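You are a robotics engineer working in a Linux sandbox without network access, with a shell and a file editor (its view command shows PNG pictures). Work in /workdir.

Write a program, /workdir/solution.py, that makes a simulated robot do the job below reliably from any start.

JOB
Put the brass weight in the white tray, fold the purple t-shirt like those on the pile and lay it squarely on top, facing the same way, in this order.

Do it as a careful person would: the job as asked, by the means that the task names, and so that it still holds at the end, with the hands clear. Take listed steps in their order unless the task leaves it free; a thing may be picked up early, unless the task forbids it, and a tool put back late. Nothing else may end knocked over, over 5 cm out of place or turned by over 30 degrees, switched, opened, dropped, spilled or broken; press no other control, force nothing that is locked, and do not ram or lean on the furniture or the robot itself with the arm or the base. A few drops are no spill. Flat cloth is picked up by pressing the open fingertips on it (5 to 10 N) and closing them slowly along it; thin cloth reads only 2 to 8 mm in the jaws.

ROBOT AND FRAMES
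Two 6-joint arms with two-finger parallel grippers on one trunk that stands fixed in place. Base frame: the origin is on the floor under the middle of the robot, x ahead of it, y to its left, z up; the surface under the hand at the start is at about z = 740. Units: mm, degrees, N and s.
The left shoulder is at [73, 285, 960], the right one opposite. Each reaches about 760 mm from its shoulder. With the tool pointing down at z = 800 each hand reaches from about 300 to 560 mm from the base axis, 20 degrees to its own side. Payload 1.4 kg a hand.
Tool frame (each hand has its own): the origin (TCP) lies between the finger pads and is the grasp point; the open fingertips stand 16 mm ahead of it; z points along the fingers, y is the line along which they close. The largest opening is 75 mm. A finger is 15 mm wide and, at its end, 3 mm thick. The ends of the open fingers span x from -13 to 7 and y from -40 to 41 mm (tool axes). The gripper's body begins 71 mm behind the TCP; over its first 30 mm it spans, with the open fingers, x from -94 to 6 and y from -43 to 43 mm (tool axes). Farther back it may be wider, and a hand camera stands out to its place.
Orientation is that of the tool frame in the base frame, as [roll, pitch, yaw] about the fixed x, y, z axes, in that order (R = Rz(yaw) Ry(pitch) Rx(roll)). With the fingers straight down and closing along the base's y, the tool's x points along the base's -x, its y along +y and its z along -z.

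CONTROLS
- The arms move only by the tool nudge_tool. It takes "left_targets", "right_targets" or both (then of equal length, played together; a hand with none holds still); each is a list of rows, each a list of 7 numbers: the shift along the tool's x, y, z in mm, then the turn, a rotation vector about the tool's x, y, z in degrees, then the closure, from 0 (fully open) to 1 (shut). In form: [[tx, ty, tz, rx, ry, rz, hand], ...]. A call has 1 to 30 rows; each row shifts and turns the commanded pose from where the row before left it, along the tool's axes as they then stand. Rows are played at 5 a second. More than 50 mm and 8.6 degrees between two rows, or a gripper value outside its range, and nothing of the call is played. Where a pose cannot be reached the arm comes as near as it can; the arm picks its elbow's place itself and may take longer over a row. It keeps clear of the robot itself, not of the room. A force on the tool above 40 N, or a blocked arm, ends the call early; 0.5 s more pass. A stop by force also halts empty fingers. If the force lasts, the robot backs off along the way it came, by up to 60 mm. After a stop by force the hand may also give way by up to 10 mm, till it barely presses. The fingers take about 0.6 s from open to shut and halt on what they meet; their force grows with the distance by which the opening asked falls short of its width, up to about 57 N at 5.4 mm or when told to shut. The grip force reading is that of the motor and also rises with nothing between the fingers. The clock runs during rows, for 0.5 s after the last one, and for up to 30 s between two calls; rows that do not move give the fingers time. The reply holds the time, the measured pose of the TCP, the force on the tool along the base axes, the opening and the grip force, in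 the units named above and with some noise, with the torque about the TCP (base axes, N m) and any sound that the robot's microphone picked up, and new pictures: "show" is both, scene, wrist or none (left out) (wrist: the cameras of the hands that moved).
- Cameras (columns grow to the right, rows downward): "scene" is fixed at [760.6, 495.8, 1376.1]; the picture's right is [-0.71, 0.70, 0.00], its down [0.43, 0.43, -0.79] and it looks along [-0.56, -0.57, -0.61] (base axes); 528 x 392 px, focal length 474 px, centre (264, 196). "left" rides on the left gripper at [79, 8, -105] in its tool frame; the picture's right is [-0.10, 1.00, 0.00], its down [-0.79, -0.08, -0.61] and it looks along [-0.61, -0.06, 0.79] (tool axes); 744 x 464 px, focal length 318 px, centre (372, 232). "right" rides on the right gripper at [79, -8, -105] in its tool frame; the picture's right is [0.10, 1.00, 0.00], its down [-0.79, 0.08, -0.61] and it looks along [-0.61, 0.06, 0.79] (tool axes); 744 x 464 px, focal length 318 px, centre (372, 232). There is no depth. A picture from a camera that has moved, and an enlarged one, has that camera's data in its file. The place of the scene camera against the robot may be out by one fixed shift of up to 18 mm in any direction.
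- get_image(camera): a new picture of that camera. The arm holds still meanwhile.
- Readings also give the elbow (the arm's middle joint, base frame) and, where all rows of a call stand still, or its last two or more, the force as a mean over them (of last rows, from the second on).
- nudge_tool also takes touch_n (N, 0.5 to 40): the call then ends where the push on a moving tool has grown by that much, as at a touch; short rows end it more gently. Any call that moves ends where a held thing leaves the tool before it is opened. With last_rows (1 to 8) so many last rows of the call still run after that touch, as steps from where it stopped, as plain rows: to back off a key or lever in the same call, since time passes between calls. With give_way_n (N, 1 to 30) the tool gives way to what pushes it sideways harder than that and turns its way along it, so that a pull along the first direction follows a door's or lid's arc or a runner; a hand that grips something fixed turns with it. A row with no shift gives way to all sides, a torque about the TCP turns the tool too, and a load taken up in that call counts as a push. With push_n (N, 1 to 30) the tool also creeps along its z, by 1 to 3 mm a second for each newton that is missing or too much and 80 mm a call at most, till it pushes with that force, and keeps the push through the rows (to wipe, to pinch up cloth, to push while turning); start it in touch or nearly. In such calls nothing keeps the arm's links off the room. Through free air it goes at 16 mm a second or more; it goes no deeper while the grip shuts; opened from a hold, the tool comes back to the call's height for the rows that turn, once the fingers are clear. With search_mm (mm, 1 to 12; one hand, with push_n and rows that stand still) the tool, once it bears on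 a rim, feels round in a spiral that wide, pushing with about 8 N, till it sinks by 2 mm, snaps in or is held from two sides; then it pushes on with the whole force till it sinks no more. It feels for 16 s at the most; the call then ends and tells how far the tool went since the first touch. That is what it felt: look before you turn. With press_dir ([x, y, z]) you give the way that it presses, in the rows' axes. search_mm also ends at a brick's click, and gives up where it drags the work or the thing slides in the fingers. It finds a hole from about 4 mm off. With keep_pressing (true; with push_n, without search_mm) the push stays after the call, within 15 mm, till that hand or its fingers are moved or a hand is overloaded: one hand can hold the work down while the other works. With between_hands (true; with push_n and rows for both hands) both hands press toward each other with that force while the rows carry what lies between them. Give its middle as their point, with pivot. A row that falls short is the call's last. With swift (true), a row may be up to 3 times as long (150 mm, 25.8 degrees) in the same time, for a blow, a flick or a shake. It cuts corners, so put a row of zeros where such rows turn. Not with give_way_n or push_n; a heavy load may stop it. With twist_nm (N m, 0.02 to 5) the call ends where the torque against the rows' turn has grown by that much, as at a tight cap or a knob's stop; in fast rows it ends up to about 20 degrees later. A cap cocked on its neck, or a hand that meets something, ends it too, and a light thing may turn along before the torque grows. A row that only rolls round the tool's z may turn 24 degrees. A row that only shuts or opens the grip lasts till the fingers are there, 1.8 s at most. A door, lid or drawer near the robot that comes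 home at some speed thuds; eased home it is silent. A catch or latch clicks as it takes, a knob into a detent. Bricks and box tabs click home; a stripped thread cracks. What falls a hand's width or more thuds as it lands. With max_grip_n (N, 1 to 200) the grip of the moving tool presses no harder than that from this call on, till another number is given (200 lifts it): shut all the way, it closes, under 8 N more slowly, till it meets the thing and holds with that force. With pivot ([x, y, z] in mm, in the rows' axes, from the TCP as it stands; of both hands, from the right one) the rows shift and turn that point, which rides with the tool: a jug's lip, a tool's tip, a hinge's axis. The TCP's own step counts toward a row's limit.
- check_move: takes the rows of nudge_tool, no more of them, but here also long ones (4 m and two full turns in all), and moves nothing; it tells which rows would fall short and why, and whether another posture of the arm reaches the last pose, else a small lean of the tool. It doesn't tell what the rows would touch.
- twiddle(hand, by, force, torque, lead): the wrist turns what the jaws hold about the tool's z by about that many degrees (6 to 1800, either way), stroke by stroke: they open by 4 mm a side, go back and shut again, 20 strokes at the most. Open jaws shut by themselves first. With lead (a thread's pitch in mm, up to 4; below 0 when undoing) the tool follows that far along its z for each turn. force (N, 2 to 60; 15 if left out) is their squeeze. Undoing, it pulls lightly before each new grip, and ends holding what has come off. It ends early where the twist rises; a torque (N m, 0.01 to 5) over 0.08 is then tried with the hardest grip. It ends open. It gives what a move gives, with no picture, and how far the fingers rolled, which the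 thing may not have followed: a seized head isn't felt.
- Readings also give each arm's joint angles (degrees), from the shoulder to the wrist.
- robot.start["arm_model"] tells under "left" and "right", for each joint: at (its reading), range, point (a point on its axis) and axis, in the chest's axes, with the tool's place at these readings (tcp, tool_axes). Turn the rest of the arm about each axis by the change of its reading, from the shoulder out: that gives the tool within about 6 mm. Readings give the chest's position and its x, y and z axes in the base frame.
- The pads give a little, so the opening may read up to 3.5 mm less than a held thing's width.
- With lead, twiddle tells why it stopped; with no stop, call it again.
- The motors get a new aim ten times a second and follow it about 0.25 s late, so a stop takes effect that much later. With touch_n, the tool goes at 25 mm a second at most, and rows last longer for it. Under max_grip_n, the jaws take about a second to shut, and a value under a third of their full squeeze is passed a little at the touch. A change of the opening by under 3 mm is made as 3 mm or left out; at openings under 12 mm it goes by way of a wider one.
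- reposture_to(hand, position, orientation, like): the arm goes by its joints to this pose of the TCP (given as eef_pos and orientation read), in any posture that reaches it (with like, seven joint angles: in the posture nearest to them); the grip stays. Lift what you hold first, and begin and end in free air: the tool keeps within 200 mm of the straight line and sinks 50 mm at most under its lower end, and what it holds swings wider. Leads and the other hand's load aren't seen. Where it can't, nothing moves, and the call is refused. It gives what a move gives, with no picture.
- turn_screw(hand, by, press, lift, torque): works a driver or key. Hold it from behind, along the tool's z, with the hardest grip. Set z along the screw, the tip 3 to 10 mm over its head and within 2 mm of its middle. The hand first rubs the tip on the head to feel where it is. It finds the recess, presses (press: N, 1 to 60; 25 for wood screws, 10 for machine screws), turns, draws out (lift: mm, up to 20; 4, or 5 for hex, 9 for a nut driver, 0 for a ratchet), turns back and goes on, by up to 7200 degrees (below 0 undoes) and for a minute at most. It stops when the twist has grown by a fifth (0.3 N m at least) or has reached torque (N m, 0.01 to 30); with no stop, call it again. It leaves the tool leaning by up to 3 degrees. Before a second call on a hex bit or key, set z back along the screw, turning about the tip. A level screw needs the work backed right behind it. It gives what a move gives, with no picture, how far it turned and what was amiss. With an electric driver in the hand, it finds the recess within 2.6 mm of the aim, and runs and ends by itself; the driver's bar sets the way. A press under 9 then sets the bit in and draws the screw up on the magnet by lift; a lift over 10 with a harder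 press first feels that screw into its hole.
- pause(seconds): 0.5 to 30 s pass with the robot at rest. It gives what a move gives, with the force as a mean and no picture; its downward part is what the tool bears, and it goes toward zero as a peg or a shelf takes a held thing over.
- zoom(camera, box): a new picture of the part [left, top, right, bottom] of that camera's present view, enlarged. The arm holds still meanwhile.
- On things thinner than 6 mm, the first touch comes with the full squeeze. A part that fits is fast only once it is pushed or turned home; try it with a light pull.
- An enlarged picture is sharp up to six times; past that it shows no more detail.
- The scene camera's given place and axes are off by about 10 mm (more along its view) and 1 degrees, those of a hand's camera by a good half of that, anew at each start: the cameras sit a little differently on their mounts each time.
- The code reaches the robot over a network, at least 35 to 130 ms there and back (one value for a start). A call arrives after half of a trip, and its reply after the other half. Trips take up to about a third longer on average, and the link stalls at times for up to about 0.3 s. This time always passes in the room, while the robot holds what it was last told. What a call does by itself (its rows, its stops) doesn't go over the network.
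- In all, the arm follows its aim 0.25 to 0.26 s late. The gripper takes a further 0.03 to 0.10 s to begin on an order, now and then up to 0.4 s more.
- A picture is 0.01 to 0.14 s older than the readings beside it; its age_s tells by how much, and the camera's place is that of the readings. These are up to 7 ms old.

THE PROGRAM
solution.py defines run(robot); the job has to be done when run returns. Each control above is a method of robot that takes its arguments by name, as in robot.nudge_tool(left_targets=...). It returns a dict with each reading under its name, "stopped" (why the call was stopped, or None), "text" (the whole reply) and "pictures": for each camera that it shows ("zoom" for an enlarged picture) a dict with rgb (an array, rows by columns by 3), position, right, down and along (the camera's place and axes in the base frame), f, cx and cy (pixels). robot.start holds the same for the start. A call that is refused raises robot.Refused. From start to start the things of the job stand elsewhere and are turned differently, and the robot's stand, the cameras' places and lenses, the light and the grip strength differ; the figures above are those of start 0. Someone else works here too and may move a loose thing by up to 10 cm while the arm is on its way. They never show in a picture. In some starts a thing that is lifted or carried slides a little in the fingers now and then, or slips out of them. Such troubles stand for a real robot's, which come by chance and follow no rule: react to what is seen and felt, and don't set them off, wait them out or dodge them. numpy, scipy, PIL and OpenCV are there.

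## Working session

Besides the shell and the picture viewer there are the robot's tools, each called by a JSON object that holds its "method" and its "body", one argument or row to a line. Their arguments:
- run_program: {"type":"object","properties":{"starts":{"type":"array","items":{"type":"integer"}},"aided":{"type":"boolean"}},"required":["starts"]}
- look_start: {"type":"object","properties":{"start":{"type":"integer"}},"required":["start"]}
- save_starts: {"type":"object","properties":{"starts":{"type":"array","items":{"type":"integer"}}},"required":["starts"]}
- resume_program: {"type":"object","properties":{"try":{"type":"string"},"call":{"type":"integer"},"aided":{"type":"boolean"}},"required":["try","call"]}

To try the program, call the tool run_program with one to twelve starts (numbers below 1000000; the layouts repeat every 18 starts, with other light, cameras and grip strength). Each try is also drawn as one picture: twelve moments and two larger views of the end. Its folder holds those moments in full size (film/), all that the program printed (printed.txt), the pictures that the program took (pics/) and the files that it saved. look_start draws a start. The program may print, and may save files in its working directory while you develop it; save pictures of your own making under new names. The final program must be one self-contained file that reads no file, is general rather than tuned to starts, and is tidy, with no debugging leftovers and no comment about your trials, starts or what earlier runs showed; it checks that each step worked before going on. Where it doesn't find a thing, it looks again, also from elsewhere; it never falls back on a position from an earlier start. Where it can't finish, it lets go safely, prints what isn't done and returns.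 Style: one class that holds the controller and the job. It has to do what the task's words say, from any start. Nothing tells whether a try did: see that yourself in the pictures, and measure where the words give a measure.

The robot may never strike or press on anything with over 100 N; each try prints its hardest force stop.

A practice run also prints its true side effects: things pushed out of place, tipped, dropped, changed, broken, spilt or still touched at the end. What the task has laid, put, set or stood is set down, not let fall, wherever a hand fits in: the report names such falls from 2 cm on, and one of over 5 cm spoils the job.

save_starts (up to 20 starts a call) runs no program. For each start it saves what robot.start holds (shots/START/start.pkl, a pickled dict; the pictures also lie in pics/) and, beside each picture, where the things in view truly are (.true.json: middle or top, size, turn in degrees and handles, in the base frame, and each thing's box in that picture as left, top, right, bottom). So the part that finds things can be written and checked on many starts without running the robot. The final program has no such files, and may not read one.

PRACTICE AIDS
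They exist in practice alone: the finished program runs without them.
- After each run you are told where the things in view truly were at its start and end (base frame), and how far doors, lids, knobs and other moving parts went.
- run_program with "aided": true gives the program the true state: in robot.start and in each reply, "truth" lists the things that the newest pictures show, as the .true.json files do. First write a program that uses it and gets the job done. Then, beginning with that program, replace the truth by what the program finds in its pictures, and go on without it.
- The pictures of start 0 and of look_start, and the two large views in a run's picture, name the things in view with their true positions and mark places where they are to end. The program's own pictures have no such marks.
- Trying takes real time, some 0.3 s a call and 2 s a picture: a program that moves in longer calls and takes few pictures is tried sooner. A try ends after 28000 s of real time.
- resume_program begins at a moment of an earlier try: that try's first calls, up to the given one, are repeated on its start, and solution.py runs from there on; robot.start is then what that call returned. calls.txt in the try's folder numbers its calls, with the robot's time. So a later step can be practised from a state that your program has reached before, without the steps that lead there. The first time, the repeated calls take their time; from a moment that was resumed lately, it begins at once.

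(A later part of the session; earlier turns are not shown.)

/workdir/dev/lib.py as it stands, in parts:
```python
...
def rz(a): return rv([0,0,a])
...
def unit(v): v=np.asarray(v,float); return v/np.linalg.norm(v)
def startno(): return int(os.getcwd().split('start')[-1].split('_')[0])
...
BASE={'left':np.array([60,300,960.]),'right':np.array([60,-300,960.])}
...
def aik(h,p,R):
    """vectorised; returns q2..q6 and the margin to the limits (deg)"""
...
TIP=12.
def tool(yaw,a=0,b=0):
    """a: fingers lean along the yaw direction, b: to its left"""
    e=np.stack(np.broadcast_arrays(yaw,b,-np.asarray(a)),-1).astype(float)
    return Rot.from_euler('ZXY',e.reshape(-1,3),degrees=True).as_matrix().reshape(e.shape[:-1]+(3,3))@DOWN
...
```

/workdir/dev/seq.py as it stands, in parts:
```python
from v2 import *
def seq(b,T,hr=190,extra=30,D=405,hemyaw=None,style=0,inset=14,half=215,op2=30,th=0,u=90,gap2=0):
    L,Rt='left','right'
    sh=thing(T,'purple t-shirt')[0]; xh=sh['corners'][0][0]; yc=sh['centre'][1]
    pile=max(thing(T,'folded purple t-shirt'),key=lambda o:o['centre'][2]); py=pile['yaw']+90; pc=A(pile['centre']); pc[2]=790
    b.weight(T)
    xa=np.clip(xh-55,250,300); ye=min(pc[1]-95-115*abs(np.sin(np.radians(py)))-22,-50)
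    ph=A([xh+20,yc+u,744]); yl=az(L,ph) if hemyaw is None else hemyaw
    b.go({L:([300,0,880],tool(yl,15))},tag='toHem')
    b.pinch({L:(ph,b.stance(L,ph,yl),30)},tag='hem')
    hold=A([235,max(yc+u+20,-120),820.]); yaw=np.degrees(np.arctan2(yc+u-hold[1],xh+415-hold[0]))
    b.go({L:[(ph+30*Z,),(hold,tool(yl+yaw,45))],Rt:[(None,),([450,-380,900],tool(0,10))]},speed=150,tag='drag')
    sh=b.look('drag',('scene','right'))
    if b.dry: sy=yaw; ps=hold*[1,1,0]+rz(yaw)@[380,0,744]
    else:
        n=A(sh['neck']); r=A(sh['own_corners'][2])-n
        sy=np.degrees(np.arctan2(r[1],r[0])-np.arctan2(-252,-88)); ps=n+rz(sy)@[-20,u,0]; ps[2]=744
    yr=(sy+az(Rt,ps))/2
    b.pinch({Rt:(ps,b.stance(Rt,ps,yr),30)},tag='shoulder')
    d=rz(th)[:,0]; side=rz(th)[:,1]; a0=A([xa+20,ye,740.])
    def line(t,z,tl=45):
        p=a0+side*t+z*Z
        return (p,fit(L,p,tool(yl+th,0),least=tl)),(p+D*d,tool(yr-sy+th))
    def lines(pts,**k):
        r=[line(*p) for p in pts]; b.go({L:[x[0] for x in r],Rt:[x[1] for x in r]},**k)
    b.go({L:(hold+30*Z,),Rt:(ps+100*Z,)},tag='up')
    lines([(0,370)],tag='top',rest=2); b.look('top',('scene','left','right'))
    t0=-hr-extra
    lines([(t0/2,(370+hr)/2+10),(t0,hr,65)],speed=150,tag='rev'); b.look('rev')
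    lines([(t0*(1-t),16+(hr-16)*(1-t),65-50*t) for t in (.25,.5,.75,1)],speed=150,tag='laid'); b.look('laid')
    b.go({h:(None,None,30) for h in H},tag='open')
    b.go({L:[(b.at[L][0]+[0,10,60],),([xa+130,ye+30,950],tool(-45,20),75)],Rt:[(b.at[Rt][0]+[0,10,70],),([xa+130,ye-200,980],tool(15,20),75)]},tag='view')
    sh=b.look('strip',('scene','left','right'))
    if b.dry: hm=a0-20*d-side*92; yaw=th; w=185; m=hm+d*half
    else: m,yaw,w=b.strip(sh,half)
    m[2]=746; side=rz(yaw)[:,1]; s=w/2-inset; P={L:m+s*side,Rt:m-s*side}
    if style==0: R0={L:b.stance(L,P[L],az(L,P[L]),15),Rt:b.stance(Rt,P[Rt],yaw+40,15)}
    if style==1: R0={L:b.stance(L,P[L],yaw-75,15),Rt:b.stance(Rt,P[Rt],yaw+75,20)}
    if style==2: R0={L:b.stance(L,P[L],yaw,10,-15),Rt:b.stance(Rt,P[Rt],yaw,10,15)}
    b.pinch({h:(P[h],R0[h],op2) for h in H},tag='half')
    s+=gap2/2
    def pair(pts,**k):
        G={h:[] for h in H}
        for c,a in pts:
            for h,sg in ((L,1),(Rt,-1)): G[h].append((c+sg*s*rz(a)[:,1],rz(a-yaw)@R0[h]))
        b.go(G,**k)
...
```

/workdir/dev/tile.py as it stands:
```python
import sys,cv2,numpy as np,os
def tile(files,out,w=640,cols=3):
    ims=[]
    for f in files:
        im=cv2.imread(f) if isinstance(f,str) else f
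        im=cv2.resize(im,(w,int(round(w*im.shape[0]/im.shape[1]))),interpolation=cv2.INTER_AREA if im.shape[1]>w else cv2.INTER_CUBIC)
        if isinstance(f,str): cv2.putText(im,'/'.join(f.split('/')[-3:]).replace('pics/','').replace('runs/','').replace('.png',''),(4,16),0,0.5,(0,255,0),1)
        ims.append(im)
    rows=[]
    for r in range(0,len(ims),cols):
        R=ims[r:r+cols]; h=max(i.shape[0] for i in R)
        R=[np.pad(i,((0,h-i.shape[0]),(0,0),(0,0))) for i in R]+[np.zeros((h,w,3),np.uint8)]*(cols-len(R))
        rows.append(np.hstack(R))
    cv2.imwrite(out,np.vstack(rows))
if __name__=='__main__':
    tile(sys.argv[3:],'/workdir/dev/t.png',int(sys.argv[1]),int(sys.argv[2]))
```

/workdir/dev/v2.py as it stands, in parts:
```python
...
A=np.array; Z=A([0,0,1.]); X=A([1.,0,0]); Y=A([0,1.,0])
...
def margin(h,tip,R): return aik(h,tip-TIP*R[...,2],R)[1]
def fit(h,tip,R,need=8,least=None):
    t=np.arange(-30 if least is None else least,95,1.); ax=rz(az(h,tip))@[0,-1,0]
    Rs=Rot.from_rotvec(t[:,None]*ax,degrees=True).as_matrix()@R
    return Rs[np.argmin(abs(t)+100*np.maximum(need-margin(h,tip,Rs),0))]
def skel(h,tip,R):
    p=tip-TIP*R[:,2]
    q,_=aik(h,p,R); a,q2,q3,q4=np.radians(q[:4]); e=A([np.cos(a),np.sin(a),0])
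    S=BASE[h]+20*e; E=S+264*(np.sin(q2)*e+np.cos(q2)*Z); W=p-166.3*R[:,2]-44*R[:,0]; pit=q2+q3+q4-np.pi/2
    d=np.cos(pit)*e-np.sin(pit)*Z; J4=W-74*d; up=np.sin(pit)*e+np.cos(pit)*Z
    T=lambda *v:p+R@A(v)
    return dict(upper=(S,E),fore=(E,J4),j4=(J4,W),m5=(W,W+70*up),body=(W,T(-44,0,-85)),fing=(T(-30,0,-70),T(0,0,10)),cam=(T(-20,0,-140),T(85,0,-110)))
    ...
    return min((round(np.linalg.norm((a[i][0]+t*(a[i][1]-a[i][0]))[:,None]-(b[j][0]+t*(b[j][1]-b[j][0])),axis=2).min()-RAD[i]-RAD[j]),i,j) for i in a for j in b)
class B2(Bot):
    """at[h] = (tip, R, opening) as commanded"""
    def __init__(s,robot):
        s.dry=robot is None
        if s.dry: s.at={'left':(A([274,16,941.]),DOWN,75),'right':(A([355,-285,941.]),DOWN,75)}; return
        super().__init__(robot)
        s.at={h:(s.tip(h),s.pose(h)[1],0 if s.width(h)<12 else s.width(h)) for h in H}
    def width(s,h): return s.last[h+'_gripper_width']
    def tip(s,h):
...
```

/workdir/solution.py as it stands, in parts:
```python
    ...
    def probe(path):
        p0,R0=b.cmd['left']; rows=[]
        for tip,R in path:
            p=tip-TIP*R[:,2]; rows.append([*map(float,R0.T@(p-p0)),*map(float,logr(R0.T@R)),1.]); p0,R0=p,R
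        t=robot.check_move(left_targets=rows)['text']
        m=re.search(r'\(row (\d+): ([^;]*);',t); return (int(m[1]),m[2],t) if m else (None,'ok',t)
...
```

```bash
cd /workdir; cat > dev/probe3.py <<'E'
import sys,re,glob; sys.path.insert(0,'/workdir/dev')
from v2 import *
from scipy.optimize import least_squares
np.set_printoptions(precision=0,suppress=True,linewidth=200,legacy='1.25')
D=sum([pickle.load(open(f,'rb')) for f in glob.glob('/workdir/runs/007_*/probe.pkl')],[])
def frames(h,tip,R):
    p=tip-TIP*R[:,2]
    q,_=aik(h,p,R); a,q2,q3,q4,q5,q6=np.radians(q); e=A([np.cos(a),np.sin(a),0]); n=np.cross(Z,e)
    S=BASE[h]+20*e; E=S+264*(np.sin(q2)*e+np.cos(q2)*Z); W=p-166.3*R[:,2]-44*R[:,0]; pit=q2+q3+q4-np.pi/2
    d=np.cos(pit)*e-np.sin(pit)*Z; J4=W-74*d; up=np.sin(pit)*e+np.cos(pit)*Z
    F=lambda o,x:np.c_[x,n,np.cross(x,n),o]
    return A([F(S,unit(E-S)),F(E,unit(J4-E)),F(J4,d),np.c_[R[:,2],np.cross(up,R[:,2]),up,W],np.c_[R,p]])
FL=A([frames('left',*d[1]) for d in D]); FR=A([frames('right',*d[2]) for d in D]); y=A([d[0] for d in D])>0
S0=[(0,x,0,0,50) for x in(0,66,132,200,264)]+[(1,x,0,20,45) for x in(0,60,125,190,252)]+[(2,74,0,50,35),(2,30,0,30,35),(3,0,0,0,35),(3,40,0,0,35),(4,-44,0,-100,45),(4,-30,0,-50,30),(4,0,0,0,20),(4,79,0,-105,15)]
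link=A([s[0] for s in S0]); x0=A([s[1:] for s in S0],float)
def f(x,T,jac=False):
    x=x.reshape(-1,4); c=np.c_[x[:,:3],np.ones(len(x))]
    a=np.einsum('nkij,kj->nki',FL[:,link],c); b=np.einsum('nkij,kj->nki',FR[:,link],c)
    v=a[:,:,None]-b[:,None]; nv=np.linalg.norm(v,axis=-1); d=nv-x[:,3,None]-x[None,:,3]
    m=d.min((1,2)); w=np.exp(-(d-m[:,None,None])/T); sw=w.sum((1,2)); r=m-T*np.log(sw); act=y|(r<0)
    if not jac: return np.r_[r*act,.08*(x-x0).ravel()]
    w/=sw[:,None,None]; u=v/nv[...,None]*w[...,None]
    J=np.concatenate([np.einsum('nki,nkij->nkj',u.sum(2),FL[:,link,:,:3])-np.einsum('nki,nkij->nkj',u.sum(1),FR[:,link,:,:3]),-(w.sum(1)+w.sum(2))[...,None]],-1)
    return np.r_[J.reshape(len(y),-1)*act[:,None],.08*np.eye(x.size)]
x=x0.ravel()
for T in (10,5,2,1):
    x=least_squares(lambda x:f(x,T),x,lambda x:f(x,T,True),loss='soft_l1',f_scale=3,max_nfev=60).x
    print(T,np.percentile(f(x,T)[:len(y)][y],[0,1,5,25,50,75,95,99,100]))
print(np.c_[link,x.reshape(-1,4)].round().astype(int).tolist())
E
time python dev/probe3.py
```

```text
10 [-9. -7. -5. -2.  0.  2.  5.  8. 11.]
5 [-8. -7. -5. -2.  0.  2.  5.  8. 11.]
2 [-9. -8. -6. -2.  0.  2.  5.  8. 11.]
1 [-9. -8. -6. -2.  0.  2.  5.  9. 11.]
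[[0, 0, 0, 0, 50], [0, 67, 0, 1, 49], [0, 151, 2, -8, 32], [0, 214, -4, 0, 49], [0, 317, 50, 12, 34], [1, 1, 6, 1, 53], [1, 31, 38, 50, 45], [1, 123, -23, 42, 58], [1, 203, -12, 24, 59], [1, 257, -1, -8, 49], [2, 82, 0, 69, 31], [2, 53, -7, 75, 22], [3, 17, 2, -4, 31], [3, 84, 45, 26, 7], [4, -92, 3, -56, 9], [4, -83, -33, -68, 7], [4, -21, 11, -20, 20], [4, 79, 2, -106, 13]]
real	0m12.538s
user	0m22.097s
sys	0m1.567s
```

```bash
cd /workdir; python - <<'E'
s=open('dev/v2.py').read()
a=s.index('def skel'); b=s.index('class B2')
s=s[:a]+'''SP=A([[0, 0, 0, 0, 50], [0, 67, 0, 1, 49], [0, 151, 2, -8, 32], [0, 214, -4, 0, 49], [0, 317, 50, 12, 34], [1, 1, 6, 1, 53], [1, 31, 38, 50, 45], [1, 123, -23, 42, 58], [1, 203, -12, 24, 59], [1, 257, -1, -8, 49], [2, 82, 0, 69, 31], [2, 53, -7, 75, 22], [3, 17, 2, -4, 31], [3, 84, 45, 26, 7], [4, -92, 3, -56, 9], [4, -83, -33, -68, 7],[4,-83,33,-68,7], [4, -21, 11, -20, 20], [4, 79, 2, -106, 13]])
NM=['up','fo','j4','j5','ha']
def spheres(h,tip,R):
    p=tip-TIP*R[:,2]
    q,_=aik(h,p,R); a,q2,q3,q4,q5,q6=np.radians(q); e=A([np.cos(a),np.sin(a),0]); n=np.cross(Z,e)
    S=BASE[h]+20*e; E=S+264*(np.sin(q2)*e+np.cos(q2)*Z); W=p-166.3*R[:,2]-44*R[:,0]; pit=q2+q3+q4-np.pi/2
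    d=np.cos(pit)*e-np.sin(pit)*Z; J4=W-74*d; up=np.sin(pit)*e+np.cos(pit)*Z
    F=lambda o,x:np.c_[x,n,np.cross(x,n),o]
    Fs=A([F(S,unit(E-S)),F(E,unit(J4-E)),F(J4,d),np.c_[R[:,2],np.cross(up,R[:,2]),up,W],np.c_[R,p]])
    return np.einsum('kij,kj->ki',Fs[SP[:,0]],np.c_[SP[:,1:4],np.ones(len(SP))])
def gap(L,Rr):
    d=np.linalg.norm(spheres('left',*L[:2])[:,None]-spheres('right',*Rr[:2]),axis=2)-SP[:,4]-SP[:,4,None]
    i,j=np.unravel_index(d.argmin(),d.shape); return round(d[i,j]),NM[SP[i,0]],NM[SP[j,0]]
'''+s[b:]
open('dev/v2.py','w').write(s)
E
cd dev; python seq.py | tail -20; python seq.py style=1 | tail -9;  python seq.py style=2 | tail -9
```

```text
hem0       rows 11 gap ((55, 'ha', 'ha'), 3) left m (8, 5) tilt 3-(44, 3)
hem        rows 10 gap ((83, 'fo', 'up'), 1) left m (9, 8) tilt 3-(44, 3)
drag       rows 10 gap ((75, 'ha', 'ha'), 3) left m (8, 0) tilt 16-(45, 17) right m (22, 0) tilt 10-(10, 17)
shoulder0  rows 11 gap ((-8, 'j4', 'up'), 5) right m (8, 4) tilt 12-(25, 5)
shoulder   rows 10 gap ((-9, 'j4', 'up'), 5) right m (10, 8) tilt 12-(25, 5)
up         rows 3 gap ((-8, 'j4', 'up'), 5) left m (8, 12) tilt 16-(45, 17) right m (8, 0) tilt 15-(28, 5)
top        rows 11 gap ((2, 'j4', 'up'), 5) left m (17, 11) tilt 45-(45, 17) right m (8, 5) tilt 67-(79, 11)
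rev        rows 10 gap ((-25, 'ha', 'fo'), 3) left m (36, 3) tilt 65-(65, 17) right m (8, 1) tilt 40-(49, 11)
laid       rows 12 gap ((-4, 'j4', 'up'), 4) left m (34, 12) tilt 15-(15, 17) right m (8, 0) tilt 39-(54, 11)
open       rows 1 gap ((-4, 'j4', 'up'), 4) left m (43, 12) tilt 15-(15, 17) right m (8, 0) tilt 39-(54, 11)
view       rows 12 gap ((-13, 'j4', 'up'), 4) left m (21, 4) tilt 20-(20, 17) right m (8, 15) tilt 20-(20, 17)
half0      rows 7 gap ((15, 'ha', 'ha'), 1) left m (8, 15) tilt 15-(24, 4) right m (33, 4) tilt 15-(15, 17)
half       rows 10 gap ((15, 'ha', 'ha'), 1) left m (10, 1) tilt 15-(24, 4) right m (55, 4) tilt 15-(15, 17)
h1         rows 4 gap ((18, 'ha', 'ha'), 1) left m (8, 15) tilt 19-(27, 4) right m (39, 4) tilt 15-(15, 17)
h2         rows 7 gap ((26, 'ha', 'ha'), 0) left m (8, 4) tilt 41-(47, 11) right m (8, 0) tilt 22-(26, 11)
over       rows 15 gap ((38, 'ha', 'ha'), 16) left m (8, 0) tilt 16-(45, 11) right m (7, 12) tilt 27-(76, 12)
mid        rows 8 gap ((15, 'ha', 'ha'), 2) left m (8, 6) tilt 15-(24, 4) right m (8, 0) tilt 15-(36, 12)
down       rows 6 gap ((1, 'j4', 'j4'), 2) left m (8, 2) tilt 12-(24, 4) right m (8, 17) tilt 11-(18, 5)
open       rows 1 gap ((1, 'j4', 'j4'), 2) left m (8, 2) tilt 12-(24, 4) right m (8, 17) tilt 11-(18, 5)
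away       rows 7 gap ((16, 'ha', 'ha'), 17) left m (19, 5) tilt 20-(20, 17) right m (9, 12) tilt 20-(26, 5)
half0      rows 11 gap ((12, 'ha', 'ha'), 1) left m (8, 6) tilt 16-(27, 4) right m (32, 3) tilt 20-(20, 17)
half       rows 10 gap ((12, 'ha', 'ha'), 1) left m (9, 6) tilt 16-(27, 4) right m (46, 3) tilt 20-(20, 17)
h1         rows 4 gap ((13, 'ha', 'ha'), 1) left m (8, 0) tilt 19-(29, 4) right m (33, 4) tilt 20-(20, 17)
h2         rows 7 gap ((19, 'ha', 'ha'), 1) left m (8, 6) tilt 40-(48, 4) right m (8, 0) tilt 26-(29, 11)
over       rows 15 gap ((32, 'ha', 'ha'), 16) left m (7, 9) tilt 19-(47, 4) right m (8, 1) tilt 28-(74, 12)
mid        rows 8 gap ((12, 'ha', 'ha'), 1) left m (8, 3) tilt 16-(27, 4) right m (8, 1) tilt 20-(36, 12)
down       rows 6 gap ((12, 'ha', 'ha'), 1) left m (24, 7) tilt 16-(27, 4) right m (13, 5) tilt 20-(20, 17)
open       rows 1 gap ((12, 'ha', 'ha'), 1) left m (24, 7) tilt 16-(27, 4) right m (19, 5) tilt 20-(20, 17)
away       rows 10 gap ((26, 'ha', 'ha'), 2) left m (19, 5) tilt 20-(20, 17) right m (9, 12) tilt 20-(26, 5)
half0      rows 9 gap ((108, 'ha', 'j5'), 0) left m (8, 5) tilt 18-(22, 4) right m (31, 4) tilt 18-(18, 17)
half       rows 10 gap ((118, 'ha', 'j5'), 0) left m (9, 15) tilt 18-(22, 4) right m (52, 4) tilt 18-(18, 17)
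h1         rows 4 gap ((118, 'ha', 'j5'), 0) left m (8, 3) tilt 18-(25, 4) right m (36, 4) tilt 18-(18, 17)
h2         rows 7 gap ((122, 'ha', 'j5'), 0) left m (8, 4) tilt 39-(45, 4) right m (7, 3) tilt 25-(29, 11)
over       rows 15 gap ((131, 'ha', 'j5'), 16) left m (8, 1) tilt 19-(47, 11) right m (8, 1) tilt 26-(78, 12)
mid        rows 8 gap ((116, 'ha', 'j5'), 3) left m (8, 6) tilt 18-(22, 4) right m (8, 1) tilt 18-(36, 12)
down       rows 6 gap ((110, 'j4', 'j4'), 2) left m (8, 0) tilt 18-(22, 4) right m (8, 2) tilt 18-(18, 17)
open       rows 1 gap ((110, 'j4', 'j4'), 2) left m (8, 0) tilt 18-(22, 4) right m (8, 2) tilt 18-(18, 17)
away       rows 11 gap ((128, 'fo', 'j4'), 17) left m (19, 5) tilt 20-(20, 17) right m (9, 12) tilt 20-(26, 5)
```

```bash
cd /workdir/dev; cat > t1.py <<'E'
from v2 import *
for xa,ye in ((250,-98),(293,-58),(250,-50)):
  print(xa,ye)
  for th in (0,-8):
    for rb in (0,20,35):
      row=[]
      for yl in (-65,-10):
        for tl in (65,85):
            pl=A([xa+20,ye,930])-220*rz(th)[:,1]; pr=pl+405*rz(th)[:,0]
            Rl=fit('left',pl,tool(yl+th),least=tl); Rr=fit('right',pr,tool(10+th,0,rb))
            row.append((yl,tl,gap((pl,Rl),(pr,Rr))[0],round(margin('left',pl,Rl))))
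      print('  th',th,'rb',rb,'rtilt',round(np.degrees(np.arccos(-Rr[2,2]))),round(margin('right',pr,Rr)),row)
E
python t1.py
```

```text
250 -98
  th 0 rb 0 rtilt 40 10 [(-65, 65, -11, 43), (-65, 85, 9, 42), (-10, 65, 25, 43), (-10, 85, 60, 0)]
  th 0 rb 20 rtilt 45 12 [(-65, 65, -2, 43), (-65, 85, 24, 42), (-10, 65, 45, 43), (-10, 85, 67, 0)]
  th 0 rb 35 rtilt 54 8 [(-65, 65, 3, 43), (-65, 85, 33, 42), (-10, 65, 48, 43), (-10, 85, 68, 0)]
  th -8 rb 0 rtilt 34 11 [(-65, 65, -13, 25), (-65, 85, 22, 30), (-10, 65, 33, 37), (-10, 85, 62, -7)]
  th -8 rb 20 rtilt 40 12 [(-65, 65, 3, 25), (-65, 85, 30, 30), (-10, 65, 49, 37), (-10, 85, 64, -7)]
  th -8 rb 35 rtilt 50 9 [(-65, 65, 16, 25), (-65, 85, 35, 30), (-10, 65, 52, 37), (-10, 85, 65, -7)]
293 -58
  th 0 rb 0 rtilt 49 9 [(-65, 65, -7, 78), (-65, 85, 31, 39), (-10, 65, 36, 37), (-10, 85, 69, 30)]
  th 0 rb 20 rtilt 54 9 [(-65, 65, 11, 78), (-65, 85, 48, 39), (-10, 65, 55, 37), (-10, 85, 87, 30)]
  th 0 rb 35 rtilt 63 9 [(-65, 65, 22, 78), (-65, 85, 59, 39), (-10, 65, 64, 37), (-10, 85, 94, 30)]
  th -8 rb 0 rtilt 42 10 [(-65, 65, 12, 63), (-65, 85, 47, 37), (-10, 65, 51, 32), (-10, 85, 93, 8)]
  th -8 rb 20 rtilt 48 11 [(-65, 65, 30, 63), (-65, 85, 63, 37), (-10, 65, 70, 32), (-10, 85, 104, 8)]
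  th -8 rb 35 rtilt 57 9 [(-65, 65, 41, 63), (-65, 85, 73, 37), (-10, 65, 81, 32), (-10, 85, 104, 8)]
250 -50
  th 0 rb 0 rtilt 40 9 [(-65, 65, 5, 41), (-65, 85, 40, 35), (-10, 65, 47, 41), (-10, 85, 82, -2)]
  th 0 rb 20 rtilt 46 12 [(-65, 65, 24, 41), (-65, 85, 58, 35), (-10, 65, 67, 41), (-10, 85, 95, -2)]
  th 0 rb 35 rtilt 55 9 [(-65, 65, 32, 41), (-65, 85, 68, 35), (-10, 65, 73, 41), (-10, 85, 93, -2)]
  th -8 rb 0 rtilt 33 10 [(-65, 65, 23, 24), (-65, 85, 53, 29), (-10, 65, 57, 35), (-10, 85, 84, -8)]
  th -8 rb 20 rtilt 39 9 [(-65, 65, 39, 24), (-65, 85, 60, 29), (-10, 65, 74, 35), (-10, 85, 87, -8)]
  th -8 rb 35 rtilt 50 11 [(-65, 65, 50, 24), (-65, 85, 66, 29), (-10, 65, 85, 35), (-10, 85, 90, -8)]
```

```bash
cd /workdir/dev; python - <<'E'
s=open('seq.py').read()
s=s.replace("(hold,tool(yl+yaw,45))","(hold,rv([-50,0,0])@tool(yl+yaw))").replace("hold=A([235,max(yc+u+20,-120),820.])","hold=A([245,max(yc+u+60,-150),830.])")
s=s.replace("return (p,fit(L,p,tool(yl+th,0),least=tl)),(p+D*d,tool(yr-sy+th))","return (p,rv([-tl,0,0])@tool(th+max(yl,yl+(-25-yl)*(tl-30)/40),8)),(p+D*d,tool(yr-sy+th,0,20))")
s=s.replace("(t0,hr,65)","(t0,hr,68)").replace("65-50*t","68-38*t").replace("(t0/2,(370+hr)/2+10)","(t0/2,(370+hr)/2+10,66)").replace("tl=45","tl=55")
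s=s.replace("([xa+130,ye+30,950],tool(-45,20),75)","([xa+130,ye+60,950],tool(-45,25),75)").replace("b.at[L][0]+[0,10,60]","b.at[L][0]+[0,30,70]")
s=s.replace("yaw+40,15)","yaw+45,25)").replace("P[L]),15)","P[L]),20)").replace("yaw-75,15)","yaw-75,18)").replace("yaw+75,20)","yaw+75,28)")
open('seq.py','w').write(s)
E
python seq.py | tail -20 | cut -c1-130; python seq.py style=1,hemyaw=-10 | tail -20 | cut -c1-130; python - <<'E'
import pickle
d=pickle.load(open('/workdir/runs/006_start49/s/020_right_strip.pkl','rb')); print([o for o in d['truth'] if o['name']=='purple t-shirt'])
E
```

```text
hem0       rows 11 gap ((55, 'ha', 'ha'), 3) left m (8, 5) tilt 3-(44, 3)
hem        rows 10 gap ((83, 'fo', 'up'), 1) left m (9, 8) tilt 3-(44, 3)
drag       rows 9 gap ((81, 'fo', 'up'), 1) left m (8, 0) tilt 50-(50, 17) right m (22, 0) tilt 10-(10, 17)
shoulder0  rows 11 gap ((73, 'j4', 'up'), 11) right m (8, 0) tilt 15-(28, 5)
shoulder   rows 10 gap ((70, 'j4', 'up'), 11) right m (9, 0) tilt 15-(28, 5)
up         rows 3 gap ((73, 'j4', 'up'), 11) left m (31, 5) tilt 50-(50, 17) right m (8, 8) tilt 19-(31, 5)
top        rows 12 gap ((82, 'j4', 'up'), 10) left m (34, 5) tilt 60-(61, 16) right m (8, 1) tilt 71-(85, 11)
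rev        rows 10 gap ((48, 'ha', 'fo'), 15) left m (27, 0) tilt 72-(72, 17) right m (8, 2) tilt 45-(54, 11)
laid       rows 12 gap ((60, 'ha', 'fo'), 3) left m (14, 0) tilt 37-(38, 16) right m (8, 0) tilt 46-(62, 11)
open       rows 1 gap ((87, 'j4', 'up'), 15) left m (50, 0) tilt 37-(38, 16) right m (8, 0) tilt 46-(62, 11)
view       rows 12 gap ((92, 'j4', 'up'), 3) left m (35, 3) tilt 25-(25, 17) right m (8, 3) tilt 20-(20, 17)
half0      rows 7 gap ((32, 'ha', 'ha'), 14) left m (8, 15) tilt 20-(24, 4) right m (36, 3) tilt 25-(25, 17)
half       rows 10 gap ((32, 'ha', 'ha'), 14) left m (11, 15) tilt 20-(24, 4) right m (63, 0) tilt 25-(25, 17)
h1         rows 4 gap ((33, 'ha', 'ha'), 0) left m (8, 15) tilt 20-(27, 4) right m (52, 4) tilt 25-(25, 17)
h2         rows 7 gap ((36, 'ha', 'ha'), 0) left m (8, 4) tilt 41-(47, 11) right m (8, 0) tilt 25-(28, 11)
over       rows 15 gap ((37, 'ha', 'ha'), 16) left m (8, 1) tilt 20-(45, 11) right m (8, 2) tilt 27-(77, 12)
mid        rows 8 gap ((32, 'ha', 'ha'), 14) left m (8, 6) tilt 20-(24, 4) right m (8, 4) tilt 25-(36, 12)
down       rows 6 gap ((8, 'ha', 'ha'), 7) left m (8, 1) tilt 12-(24, 4) right m (8, 7) tilt 12-(25, 15)
open       rows 1 gap ((8, 'ha', 'ha'), 7) left m (8, 1) tilt 12-(24, 4) right m (8, 7) tilt 12-(25, 15)
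away       rows 7 gap ((16, 'j4', 'j4'), 16) left m (16, 0) tilt 20-(20, 17) right m (8, 0) tilt 20-(26, 5)
hem0       rows 9 gap ((89, 'j4', 'ha'), 4) left m (-13, 2) tilt 5-(50, 4)
hem        rows 10 gap ((64, 'j4', 'ha'), 4) left m (-23, 4) tilt 4-(44, 4)
drag       rows 10 gap ((89, 'j4', 'ha'), 4) left m (-13, 2) tilt 37-(40, 13) right m (22, 1) tilt 10-(10, 17)
shoulder0  rows 11 gap ((54, 'j4', 'up'), 11) right m (8, 11) tilt 19-(28, 5)
shoulder   rows 10 gap ((48, 'j4', 'up'), 11) right m (10, 11) tilt 19-(28, 5)
up         rows 3 gap ((56, 'j4', 'up'), 10) left m (18, 1) tilt 37-(40, 13) right m (8, 8) tilt 22-(31, 5)
top        rows 12 gap ((77, 'j4', 'up'), 10) left m (50, 4) tilt 57-(57, 17) right m (8, 1) tilt 74-(85, 11)
rev        rows 10 gap ((82, 'j4', 'up'), 4) left m (49, 1) tilt 70-(70, 17) right m (8, 2) tilt 45-(54, 11)
laid       rows 12 gap ((91, 'j4', 'up'), 4) left m (5, 1) tilt 26-(32, 11) right m (8, 1) tilt 50-(62, 11)
open       rows 1 gap ((95, 'j4', 'up'), 2) left m (8, 1) tilt 26-(32, 11) right m (8, 4) tilt 50-(62, 11)
view       rows 12 gap ((113, 'j4', 'up'), 1) left m (8, 1) tilt 25-(25, 17) right m (8, 5) tilt 20-(20, 17)
half0      rows 11 gap ((29, 'ha', 'ha'), 1) left m (9, 4) tilt 18-(27, 4) right m (32, 4) tilt 28-(28, 17)
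half       rows 10 gap ((29, 'ha', 'ha'), 1) left m (11, 4) tilt 18-(27, 4) right m (49, 4) tilt 28-(28, 17)
h1         rows 4 gap ((30, 'ha', 'ha'), 1) left m (9, 1) tilt 20-(29, 4) right m (38, 4) tilt 28-(28, 17)
h2         rows 7 gap ((34, 'ha', 'ha'), 1) left m (10, 1) tilt 40-(48, 4) right m (8, 5) tilt 32-(35, 4)
over       rows 15 gap ((44, 'ha', 'ha'), 9) left m (8, 1) tilt 20-(47, 4) right m (8, 1) tilt 36-(75, 12)
mid        rows 8 gap ((29, 'ha', 'ha'), 1) left m (8, 11) tilt 18-(27, 4) right m (8, 4) tilt 28-(38, 12)
down       rows 6 gap ((29, 'ha', 'ha'), 1) left m (23, 7) tilt 18-(27, 4) right m (18, 12) tilt 28-(28, 17)
open       rows 1 gap ((29, 'ha', 'ha'), 1) left m (23, 7) tilt 18-(27, 4) right m (26, 7) tilt 28-(28, 17)
away       rows 10 gap ((47, 'ha', 'ha'), 2) left m (19, 5) tilt 20-(20, 17) right m (9, 12) tilt 20-(26, 5)
[{'name': 'purple t-shirt', 'centre': [385.0, -248.0, 747.0], 'corners': [[289.0, -23.0, 745.0], [303.0, -445.0, 748.0], [473.0, -437.0, 750.0], [474.0, -20.0, 742.0]], 'top_z': 763.0, 'own_corners': [[439.0, -16.0, 742.0], [360.0, -22.0, 742.0], [450.0, -363.0, 741.0], [326.0, -353.0, 748.0]], 'lies_open': 0.53, 'neck': [386.0, -446.0, 742.0]}]
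```

```bash
cd /workdir/dev; python - <<'E'
s=open('seq.py').read()
s=s.replace("(p+D*d,tool(yr-sy+th,0,20))","lift(Rt,p+D*d,tool(yr-sy+th,0,20*(tl-30)/38*(z<300)))")
s=s.replace("def seq(","""def lift(h,p,R):
    R=fit(h,p,R); low=(p+R@[80,0,-117])[2]-22
    return p+max(0,756-low)*Z,R
def seq(""")
open('seq.py','w').write(s)
s=open('v2.py').read()
s+='''    def strip(s,sh,half):
        C=A(sh['corners']); hm=A(sh['own_corners'][:2]).mean(0); C=C[np.argsort(C[:,0])]; near=C[:2][np.argsort(C[:2,1])]; far=C[2:][np.argsort(C[2:,1])]
        E=[n+unit(f-n)*half for n,f in zip(near,far)]; d=unit(far[0]-near[0])+unit(far[1]-near[1]); yaw=np.degrees(np.arctan2(d[1],d[0]))
        w=(E[1]-E[0])@rz(yaw)[:,1]; print('STRIP',(E[0]+E[1])/2,yaw,w)
        return (E[0]+E[1])/2,yaw,w
'''
open('v2.py','w').write(s)
E
python seq.py | tail -14 | head -5| cut -c1-130; cat > ../solution.py <<'E'
import sys; sys.path.insert(0,'/workdir/dev')
from seq import *
V={13:dict(style=0),31:dict(style=1,hemyaw=-10,D=412),49:dict(style=2,hemyaw=-10,hr=180),3:dict(style=2,op2=45,inset=12),4:dict(style=1,op2=45),12:dict(style=2,op2=45,inset=20,hr=200,extra=20),7:dict(style=0,D=412),5:dict(style=1,th=-5)}
@guard
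def run(robot):
    v=V[startno()]; print(v); seq(B2(robot),robot.start['truth'],**v)
E
```

```text
top        rows 11 gap ((80, 'ha', 'up'), 15) left m (35, 5) tilt 60-(61, 16) right m (8, 5) tilt 67-(79, 11)
rev        rows 10 gap ((51, 'ha', 'fo'), 3) left m (27, 0) tilt 72-(72, 17) right m (8, 6) tilt 45-(54, 11)
laid       rows 12 gap ((62, 'ha', 'up'), 3) left m (14, 0) tilt 37-(38, 16) right m (8, 4) tilt 39-(54, 11)
open       rows 1 gap ((69, 'j4', 'up'), 3) left m (50, 0) tilt 37-(38, 16) right m (8, 4) tilt 39-(54, 11)
view       rows 12 gap ((66, 'j4', 'up'), 3) left m (35, 3) tilt 25-(25, 17) right m (8, 4) tilt 20-(20, 17)
```

{"method": "run_program", "body": {
  "starts": [13,31,49,3,4,12,7,5],
  "aided": true
}}

```text
start 13: the program ran to its end; ended at 96 s after 63 calls; force stops 0; side effects: none; picture: runs/008_start13/film.png
truly, at the start (base frame, mm): brass weight middle [324.0, -23.0, 757.0], turned 72.0 degrees; white tray top [469.0, 348.0, 752.0], turned 84.0 degrees; purple t-shirt middle [529.0, -255.0, 742.0], its own corners (two of the hem, then the upper outer ends) [[298.0, -88.0, 742.0], [298.0, -421.0, 742.0], [644.0, -507.0, 743.0], [644.0, -3.0, 743.0]], the middle of its top edge [732.0, -255.0, 742.0], 100% lying open; folded purple t-shirt middle [445.0, 177.0, 779.0], turned -95.0 degrees; folded purple t-shirt middle [455.0, 175.0, 758.0], turned -98.0 degrees; shirt pile board middle [448.0, 231.0, 744.0], turned -96.0 degrees; white tray middle [469.0, 348.0, 759.0], turned -96.0 degrees
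truly, at the end (base frame, mm): brass weight middle [472.0, 347.0, 769.0], turned 128.0 degrees; white tray top [469.0, 348.0, 752.0], turned 84.0 degrees; purple t-shirt middle [438.0, 160.0, 797.0], its own corners (two of the hem, then the upper outer ends) [[554.0, 243.0, 783.0], [524.0, 58.0, 770.0], [497.0, 154.0, 794.0], [519.0, 264.0, 799.0]], the middle of its top edge [539.0, 121.0, 793.0], 34% lying open; white tray middle [469.0, 348.0, 759.0], turned -96.0 degrees; folded purple t-shirt middle [445.0, 177.0, 779.0], turned -95.0 degrees; shirt pile board middle [448.0, 231.0, 744.0], turned -96.0 degrees; folded purple t-shirt middle [455.0, 175.0, 758.0], turned -98.0 degrees

start 31: the program ran to its end; ended at 49 s after 29 calls; force stops 0; side effects: demo tee is still touched; picture: runs/008_start31/film.png
truly, at the start (base frame, mm): brass weight middle [324.0, -23.0, 757.0], turned 72.0 degrees; white tray top [469.0, 348.0, 752.0], turned 84.0 degrees; purple t-shirt middle [529.0, -255.0, 742.0], its own corners (two of the hem, then the upper outer ends) [[298.0, -88.0, 742.0], [298.0, -421.0, 742.0], [644.0, -507.0, 743.0], [644.0, -3.0, 743.0]], the middle of its top edge [732.0, -255.0, 742.0], 100% lying open; folded purple t-shirt middle [445.0, 177.0, 779.0], turned -95.0 degrees; folded purple t-shirt middle [455.0, 175.0, 758.0], turned -98.0 degrees; shirt pile board middle [448.0, 231.0, 744.0], turned -96.0 degrees; white tray middle [469.0, 348.0, 759.0], turned -96.0 degrees
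truly, at the end (base frame, mm): brass weight middle [472.0, 347.0, 769.0], turned 128.0 degrees; white tray top [469.0, 348.0, 752.0], turned 84.0 degrees; purple t-shirt middle [490.0, -135.0, 747.0], its own corners (two of the hem, then the upper outer ends) [[294.0, -13.0, 742.0], [263.0, -166.0, 741.0], [590.0, -71.0, 741.0], [600.0, -195.0, 753.0]], the middle of its top edge [692.0, -133.0, 742.0], 55% lying open; folded purple t-shirt middle [445.0, 177.0, 779.0], turned -95.0 degrees; folded purple t-shirt middle [455.0, 175.0, 758.0], turned -98.0 degrees; shirt pile board middle [448.0, 231.0, 744.0], turned -96.0 degrees; white tray middle [469.0, 348.0, 759.0], turned -96.0 degrees

start 49: the program ran to its end; ended at 86 s after 63 calls; force stops 0; side effects: none; picture: runs/008_start49/film.png
truly, at the start (base frame, mm): brass weight middle [324.0, -23.0, 757.0], turned 72.0 degrees; white tray top [469.0, 348.0, 752.0], turned 84.0 degrees; purple t-shirt middle [529.0, -255.0, 742.0], its own corners (two of the hem, then the upper outer ends) [[298.0, -88.0, 742.0], [298.0, -421.0, 742.0], [644.0, -507.0, 743.0], [644.0, -3.0, 743.0]], the middle of its top edge [732.0, -255.0, 742.0], 100% lying open; folded purple t-shirt middle [445.0, 177.0, 779.0], turned -95.0 degrees; folded purple t-shirt middle [455.0, 175.0, 758.0], turned -98.0 degrees; shirt pile board middle [448.0, 231.0, 744.0], turned -96.0 degrees; white tray middle [469.0, 348.0, 759.0], turned -96.0 degrees
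truly, at the end (base frame, mm): brass weight middle [472.0, 348.0, 769.0], turned 129.0 degrees; white tray top [469.0, 348.0, 752.0], turned 84.0 degrees; purple t-shirt middle [439.0, 177.0, 798.0], its own corners (two of the hem, then the upper outer ends) [[520.0, 285.0, 750.0], [516.0, 77.0, 760.0], [522.0, 107.0, 794.0], [509.0, 218.0, 795.0]], the middle of its top edge [540.0, 171.0, 794.0], 34% lying open; white tray middle [469.0, 348.0, 759.0], turned -96.0 degrees; folded purple t-shirt middle [444.0, 177.0, 779.0], turned -95.0 degrees; shirt pile board middle [448.0, 231.0, 744.0], turned -96.0 degrees; folded purple t-shirt middle [454.0, 175.0, 758.0], turned -98.0 degrees

start 3: the program ran to its end; ended at 78 s after 63 calls; force stops 0; side effects: none; picture: runs/008_start3/film.png
truly, at the start (base frame, mm): brass weight middle [297.0, -169.0, 757.0], turned 67.0 degrees; white tray top [501.0, 200.0, 752.0], turned 93.0 degrees; purple t-shirt middle [530.0, -405.0, 742.0], its own corners (two of the hem, then the upper outer ends) [[298.0, -238.0, 742.0], [298.0, -571.0, 742.0], [644.0, -657.0, 743.0], [644.0, -152.0, 743.0]], the middle of its top edge [732.0, -405.0, 742.0], 100% lying open; folded purple t-shirt middle [505.0, 27.0, 779.0], turned -86.0 degrees; folded purple t-shirt middle [517.0, 34.0, 758.0], turned -88.0 degrees; shirt pile board middle [499.0, 82.0, 744.0], turned -87.0 degrees; white tray middle [501.0, 200.0, 759.0], turned -87.0 degrees
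truly, at the end (base frame, mm): brass weight middle [504.0, 197.0, 769.0], turned 119.0 degrees; white tray top [501.0, 200.0, 752.0], turned 93.0 degrees; purple t-shirt middle [502.0, -45.0, 803.0], its own corners (two of the hem, then the upper outer ends) [[573.0, -12.0, 799.0], [544.0, -69.0, 757.0], [534.0, -51.0, 803.0], [610.0, -61.0, 763.0]], the middle of its top edge [611.0, -72.0, 774.0], 22% lying open; white tray middle [501.0, 200.0, 759.0], turned -87.0 degrees; folded purple t-shirt middle [506.0, 33.0, 779.0], turned -87.0 degrees; shirt pile board middle [499.0, 81.0, 744.0], turned -87.0 degrees; folded purple t-shirt middle [517.0, 37.0, 758.0], turned -89.0 degrees

start 4: the program ran to its end; ended at 82 s after 63 calls; force stops 0; side effects: none; picture: runs/008_start4/film.png
truly, at the start (base frame, mm): brass weight middle [471.0, -148.0, 757.0], turned 90.0 degrees; white tray top [526.0, 241.0, 752.0], turned 83.0 degrees; purple t-shirt middle [579.0, -355.0, 742.0], its own corners (two of the hem, then the upper outer ends) [[348.0, -188.0, 742.0], [348.0, -521.0, 742.0], [694.0, -607.0, 743.0], [694.0, -103.0, 743.0]], the middle of its top edge [782.0, -355.0, 742.0], 100% lying open; folded purple t-shirt middle [499.0, 71.0, 779.0], turned -96.0 degrees; folded purple t-shirt middle [509.0, 68.0, 758.0], turned -99.0 degrees; shirt pile board middle [503.0, 125.0, 744.0], turned -97.0 degrees; white tray middle [526.0, 241.0, 759.0], turned -97.0 degrees
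truly, at the end (base frame, mm): brass weight middle [520.0, 238.0, 769.0], turned 131.0 degrees; white tray top [526.0, 242.0, 752.0], turned 83.0 degrees; purple t-shirt middle [487.0, 78.0, 798.0], its own corners (two of the hem, then the upper outer ends) [[586.0, 176.0, 750.0], [573.0, -53.0, 779.0], [531.0, 36.0, 795.0], [576.0, 127.0, 798.0]], the middle of its top edge [596.0, 68.0, 791.0], 34% lying open; white tray middle [526.0, 242.0, 759.0], turned -97.0 degrees; folded purple t-shirt middle [500.0, 71.0, 779.0], turned -96.0 degrees; shirt pile board middle [503.0, 125.0, 744.0], turned -97.0 degrees; folded purple t-shirt middle [510.0, 68.0, 758.0], turned -98.0 degrees

start 12: the program ran to its end; ended at 81 s after 63 calls; force stops 0; side effects: none; picture: runs/008_start12/film.png
truly, at the start (base frame, mm): brass weight middle [353.0, -55.0, 757.0], turned 84.0 degrees; white tray top [479.0, 350.0, 752.0], turned 102.0 degrees; purple t-shirt middle [529.0, -255.0, 742.0], its own corners (two of the hem, then the upper outer ends) [[298.0, -88.0, 742.0], [298.0, -421.0, 742.0], [644.0, -507.0, 743.0], [644.0, -3.0, 743.0]], the middle of its top edge [732.0, -255.0, 742.0], 100% lying open; folded purple t-shirt middle [509.0, 180.0, 779.0], turned -77.0 degrees; folded purple t-shirt middle [519.0, 192.0, 758.0], turned -80.0 degrees; shirt pile board middle [495.0, 233.0, 744.0], turned -78.0 degrees; white tray middle [479.0, 350.0, 759.0], turned -78.0 degrees
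truly, at the end (base frame, mm): brass weight middle [479.0, 349.0, 769.0], turned 143.0 degrees; white tray top [479.0, 350.0, 752.0], turned 102.0 degrees; purple t-shirt middle [486.0, 139.0, 800.0], its own corners (two of the hem, then the upper outer ends) [[574.0, 209.0, 794.0], [582.0, 104.0, 795.0], [538.0, 111.0, 800.0], [529.0, 260.0, 793.0]], the middle of its top edge [587.0, 116.0, 799.0], 29% lying open; white tray middle [479.0, 350.0, 759.0], turned -78.0 degrees; folded purple t-shirt middle [509.0, 180.0, 779.0], turned -77.0 degrees; shirt pile board middle [495.0, 233.0, 744.0], turned -78.0 degrees; folded purple t-shirt middle [519.0, 192.0, 758.0], turned -80.0 degrees

start 7: the program ran to its end; ended at 84 s after 63 calls; force stops 0; side effects: none; picture: runs/008_start7/film.png
truly, at the start (base frame, mm): brass weight middle [277.0, -24.0, 757.0], turned 107.0 degrees; white tray top [347.0, 320.0, 752.0], turned 90.0 degrees; purple t-shirt middle [429.0, -255.0, 742.0], its own corners (two of the hem, then the upper outer ends) [[198.0, -88.0, 742.0], [198.0, -421.0, 742.0], [544.0, -507.0, 743.0], [544.0, -3.0, 743.0]], the middle of its top edge [632.0, -255.0, 742.0], 100% lying open; folded purple t-shirt middle [344.0, 147.0, 779.0], turned -88.0 degrees; folded purple t-shirt middle [354.0, 152.0, 758.0], turned -91.0 degrees; shirt pile board middle [340.0, 202.0, 744.0], turned -90.0 degrees; white tray middle [347.0, 320.0, 759.0], turned -90.0 degrees
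truly, at the end (base frame, mm): brass weight middle [342.0, 318.0, 769.0], turned 166.0 degrees; white tray top [347.0, 320.0, 752.0], turned 90.0 degrees; purple t-shirt middle [376.0, 224.0, 798.0], its own corners (two of the hem, then the upper outer ends) [[410.0, 264.0, 775.0], [412.0, 93.0, 803.0], [502.0, 148.0, 741.0], [408.0, 245.0, 786.0]], the middle of its top edge [430.0, 282.0, 772.0], 24% lying open; white tray middle [347.0, 320.0, 759.0], turned -90.0 degrees; folded purple t-shirt middle [344.0, 147.0, 779.0], turned -88.0 degrees; shirt pile board middle [340.0, 202.0, 744.0], turned -90.0 degrees; folded purple t-shirt middle [354.0, 152.0, 758.0], turned -91.0 degrees

start 5: the program ran to its end; ended at 92 s after 63 calls; force stops 0; side effects: none; picture: runs/008_start5/film.png
truly, at the start (base frame, mm): brass weight middle [386.0, -4.0, 757.0], turned 71.0 degrees; white tray top [494.0, 400.0, 752.0], turned 86.0 degrees; purple t-shirt middle [579.0, -205.0, 742.0], its own corners (two of the hem, then the upper outer ends) [[348.0, -38.0, 742.0], [348.0, -371.0, 742.0], [694.0, -457.0, 743.0], [694.0, 48.0, 743.0]], the middle of its top edge [782.0, -205.0, 742.0], 100% lying open; folded purple t-shirt middle [476.0, 228.0, 779.0], turned -93.0 degrees; folded purple t-shirt middle [486.0, 228.0, 758.0], turned -96.0 degrees; shirt pile board middle [477.0, 283.0, 744.0], turned -94.0 degrees; white tray middle [494.0, 400.0, 759.0], turned -94.0 degrees
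truly, at the end (base frame, mm): brass weight middle [492.0, 403.0, 769.0], turned 126.0 degrees; white tray top [494.0, 400.0, 752.0], turned 86.0 degrees; purple t-shirt middle [479.0, 233.0, 796.0], its own corners (two of the hem, then the upper outer ends) [[567.0, 341.0, 761.0], [583.0, 138.0, 759.0], [552.0, 185.0, 795.0], [570.0, 271.0, 797.0]], the middle of its top edge [575.0, 231.0, 796.0], 35% lying open; white tray middle [494.0, 400.0, 759.0], turned -94.0 degrees; folded purple t-shirt middle [476.0, 228.0, 779.0], turned -93.0 degrees; shirt pile board middle [477.0, 283.0, 744.0], turned -94.0 degrees; folded purple t-shirt middle [486.0, 228.0, 758.0], turned -96.0 degrees
```

```bash
cd /workdir; cat > dev/tl.sh <<'E'
#!/bin/bash
# tl.sh RUN W "starts" "tags"
F=""; n=0; for t in $4; do n=$((n+1)); done
for s in $3; do for t in $4; do f=$(ls /workdir/runs/$1_start$s/s/*_$t.png 2>/dev/null | tail -1); F="$F ${f:-/workdir/dev/blank.png}"; done; done
python /workdir/dev/tile.py $2 ${5:-$n} $F
E
chmod +x dev/tl.sh; python -c "
import cv2,numpy as np; cv2.imwrite('dev/blank.png',np.zeros((60,100,3),np.uint8))"; dev/tl.sh 008 320 "13 49 3 4 12 7 5" "right_strip scene_h2 scene_endzoom" 6; tail -12 runs/008_start31/log.txt | cut -c1-250; grep -H "^half  " runs/008*/log.txt | cut -c6-200
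```

```text
       {'left hand out of reach, approached as far as the arm can': "row 12 (row 12: the arm would meet the robot's body; short by 6.0 mm and 1.0 degrees)"}
EXC  line 58, in go
    s.run({h:p[1:]+p[-1:]*rest for h,p in paths.items()},tag,**kw)
    ~~~~~^^^^^^^^^^^^^^^^^^^^^^^^^^^^^^^^^^^^^^^^^^^^^^^^^^^^^^^^^
  File "/workdir/dev/v2.py", line 42, in run
    s.play({h:[(p-TIP*R[:,2],R,np.clip(1-w/75,0,1)) for p,R,w in path] for h,path in paths.items()},tag,**kw)
    ~~~~~~^^^^^^^^^^^^^^^^^^^^^^^^^^^^^^^^^^^^^^^^^^^^^^^^^^^^^^^^^^^^^^^^^^^^^^^^^^^^^^^^^^^^^^^^^^^^^^^^^^^
  File "/workdir/dev/lib.py", line 68, in play
    s.say(tag,list(paths)); raise RuntimeError('stopped')
                            ^^^^^^^^^^^^^^^^^^^^^^^^^^^^^
RuntimeError: stopped

008_start12/log.txt:half       l t=65.3/535 p=[487.4 -64.3 764. ] dp=[ 2.1 -4.6 20.6] dR=[-1.1 -0.7 -0.1] F=[-3.0, 2.2, 3.9] w=2.2 g=54.6 
008_start12/log.txt:half       r t=65.3/535 p=[ 482.2 -203.   759.4] dp=[ 6.1  6.6 16. ] dR=[ 1.8 -1.4  0.3] F=[-3.4, 1.0, 4.4] w=6.5 g=7.1 
008_start13/log.txt:half       l t=75.2/692 p=[487.3 -52.5 765.8] dp=[ 5.8 -9.8 22.5] dR=[-1.9 -1.6 -0.4] F=[-2.0, 0.2, 5.4] w=1.6 g=53.7 
008_start13/log.txt:half       r t=75.2/692 p=[ 488.9 -202.8  761.2] dp=[12.4  4.1 18.3] dR=[ 1.3 -2.6  0.1] F=[-3.3, -0.3, 7.5] w=4.4 g=17.8 
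008_start3/log.txt:half       l t=57.6/828 p=[ 485.1 -104.8  763.1] dp=[ 4.9 -9.6 20. ] dR=[-1.9 -1.5 -0.4] F=[3.6, -3.6, 5.8] w=0.0 g=36.7 
008_start3/log.txt:half       r t=57.6/828 p=[ 483.9 -256.4  757.6] dp=[ 7.8  2.7 14.2] dR=[ 1.  -1.7 -0. ] F=[-1.8, -0.3, 6.1] w=6.9 g=7.2 
008_start4/log.txt:half       l t=67.1/598 p=[523.1 -59.9 761.9] dp=[ 5.  -9.1 19.3] dR=[-1.9 -1.6 -0.3] F=[-4.4, 3.7, 2.9] w=3.1 g=59.2 
008_start4/log.txt:half       r t=67.1/598 p=[ 526.7 -224.1  761.5] dp=[ 8.3  4.5 18.9] dR=[ 1.4 -1.9 -0.1] F=[-3.6, -0.5, 5.8] w=6.2 g=6.1 
008_start49/log.txt:half       l t=69.6/624 p=[480.6 -56.  764.6] dp=[  4.6 -10.3  21.2] dR=[-2.4 -1.3 -0.3] F=[-1.0, 1.3, 4.3] w=4.3 g=8.5 
008_start49/log.txt:half       r t=69.6/624 p=[ 482.1 -203.   758.5] dp=[ 7.1  5.1 15.1] dR=[ 1.6 -1.5  0. ] F=[-0.5, 0.2, 4.7] w=2.0 g=53.8 
008_start5/log.txt:half       l t=74.3/702 p=[523.  -78.4 756.2] dp=[ 4.1 -5.6 13.9] dR=[-1.1 -1.  -0.1] F=[-3.2, 1.4, 3.4] w=3.3 g=14.2 
008_start5/log.txt:half       r t=74.3/702 p=[ 514.9 -238.8  764.9] dp=[ 8.1  2.1 22.3] dR=[ 0.7 -1.6 -0.1] F=[1.0, -0.8, 10.2] w=4.0 g=13.1 
008_start7/log.txt:half       l t=69.5/647 p=[474.2 -59.2 759.7] dp=[ 6.3 -7.9 16.4] dR=[-1.8 -1.6 -0.6] F=[-2.0, 2.2, 3.1] w=3.4 g=17.6 
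008_start7/log.txt:half       r t=69.5/647 p=[ 489.  -204.3  760.3] dp=[12.   2.8 17.4] dR=[ 0.7 -2.7 -0.2] F=[-2.0, -0.9, 7.6] w=0.0 g=38.6 
```

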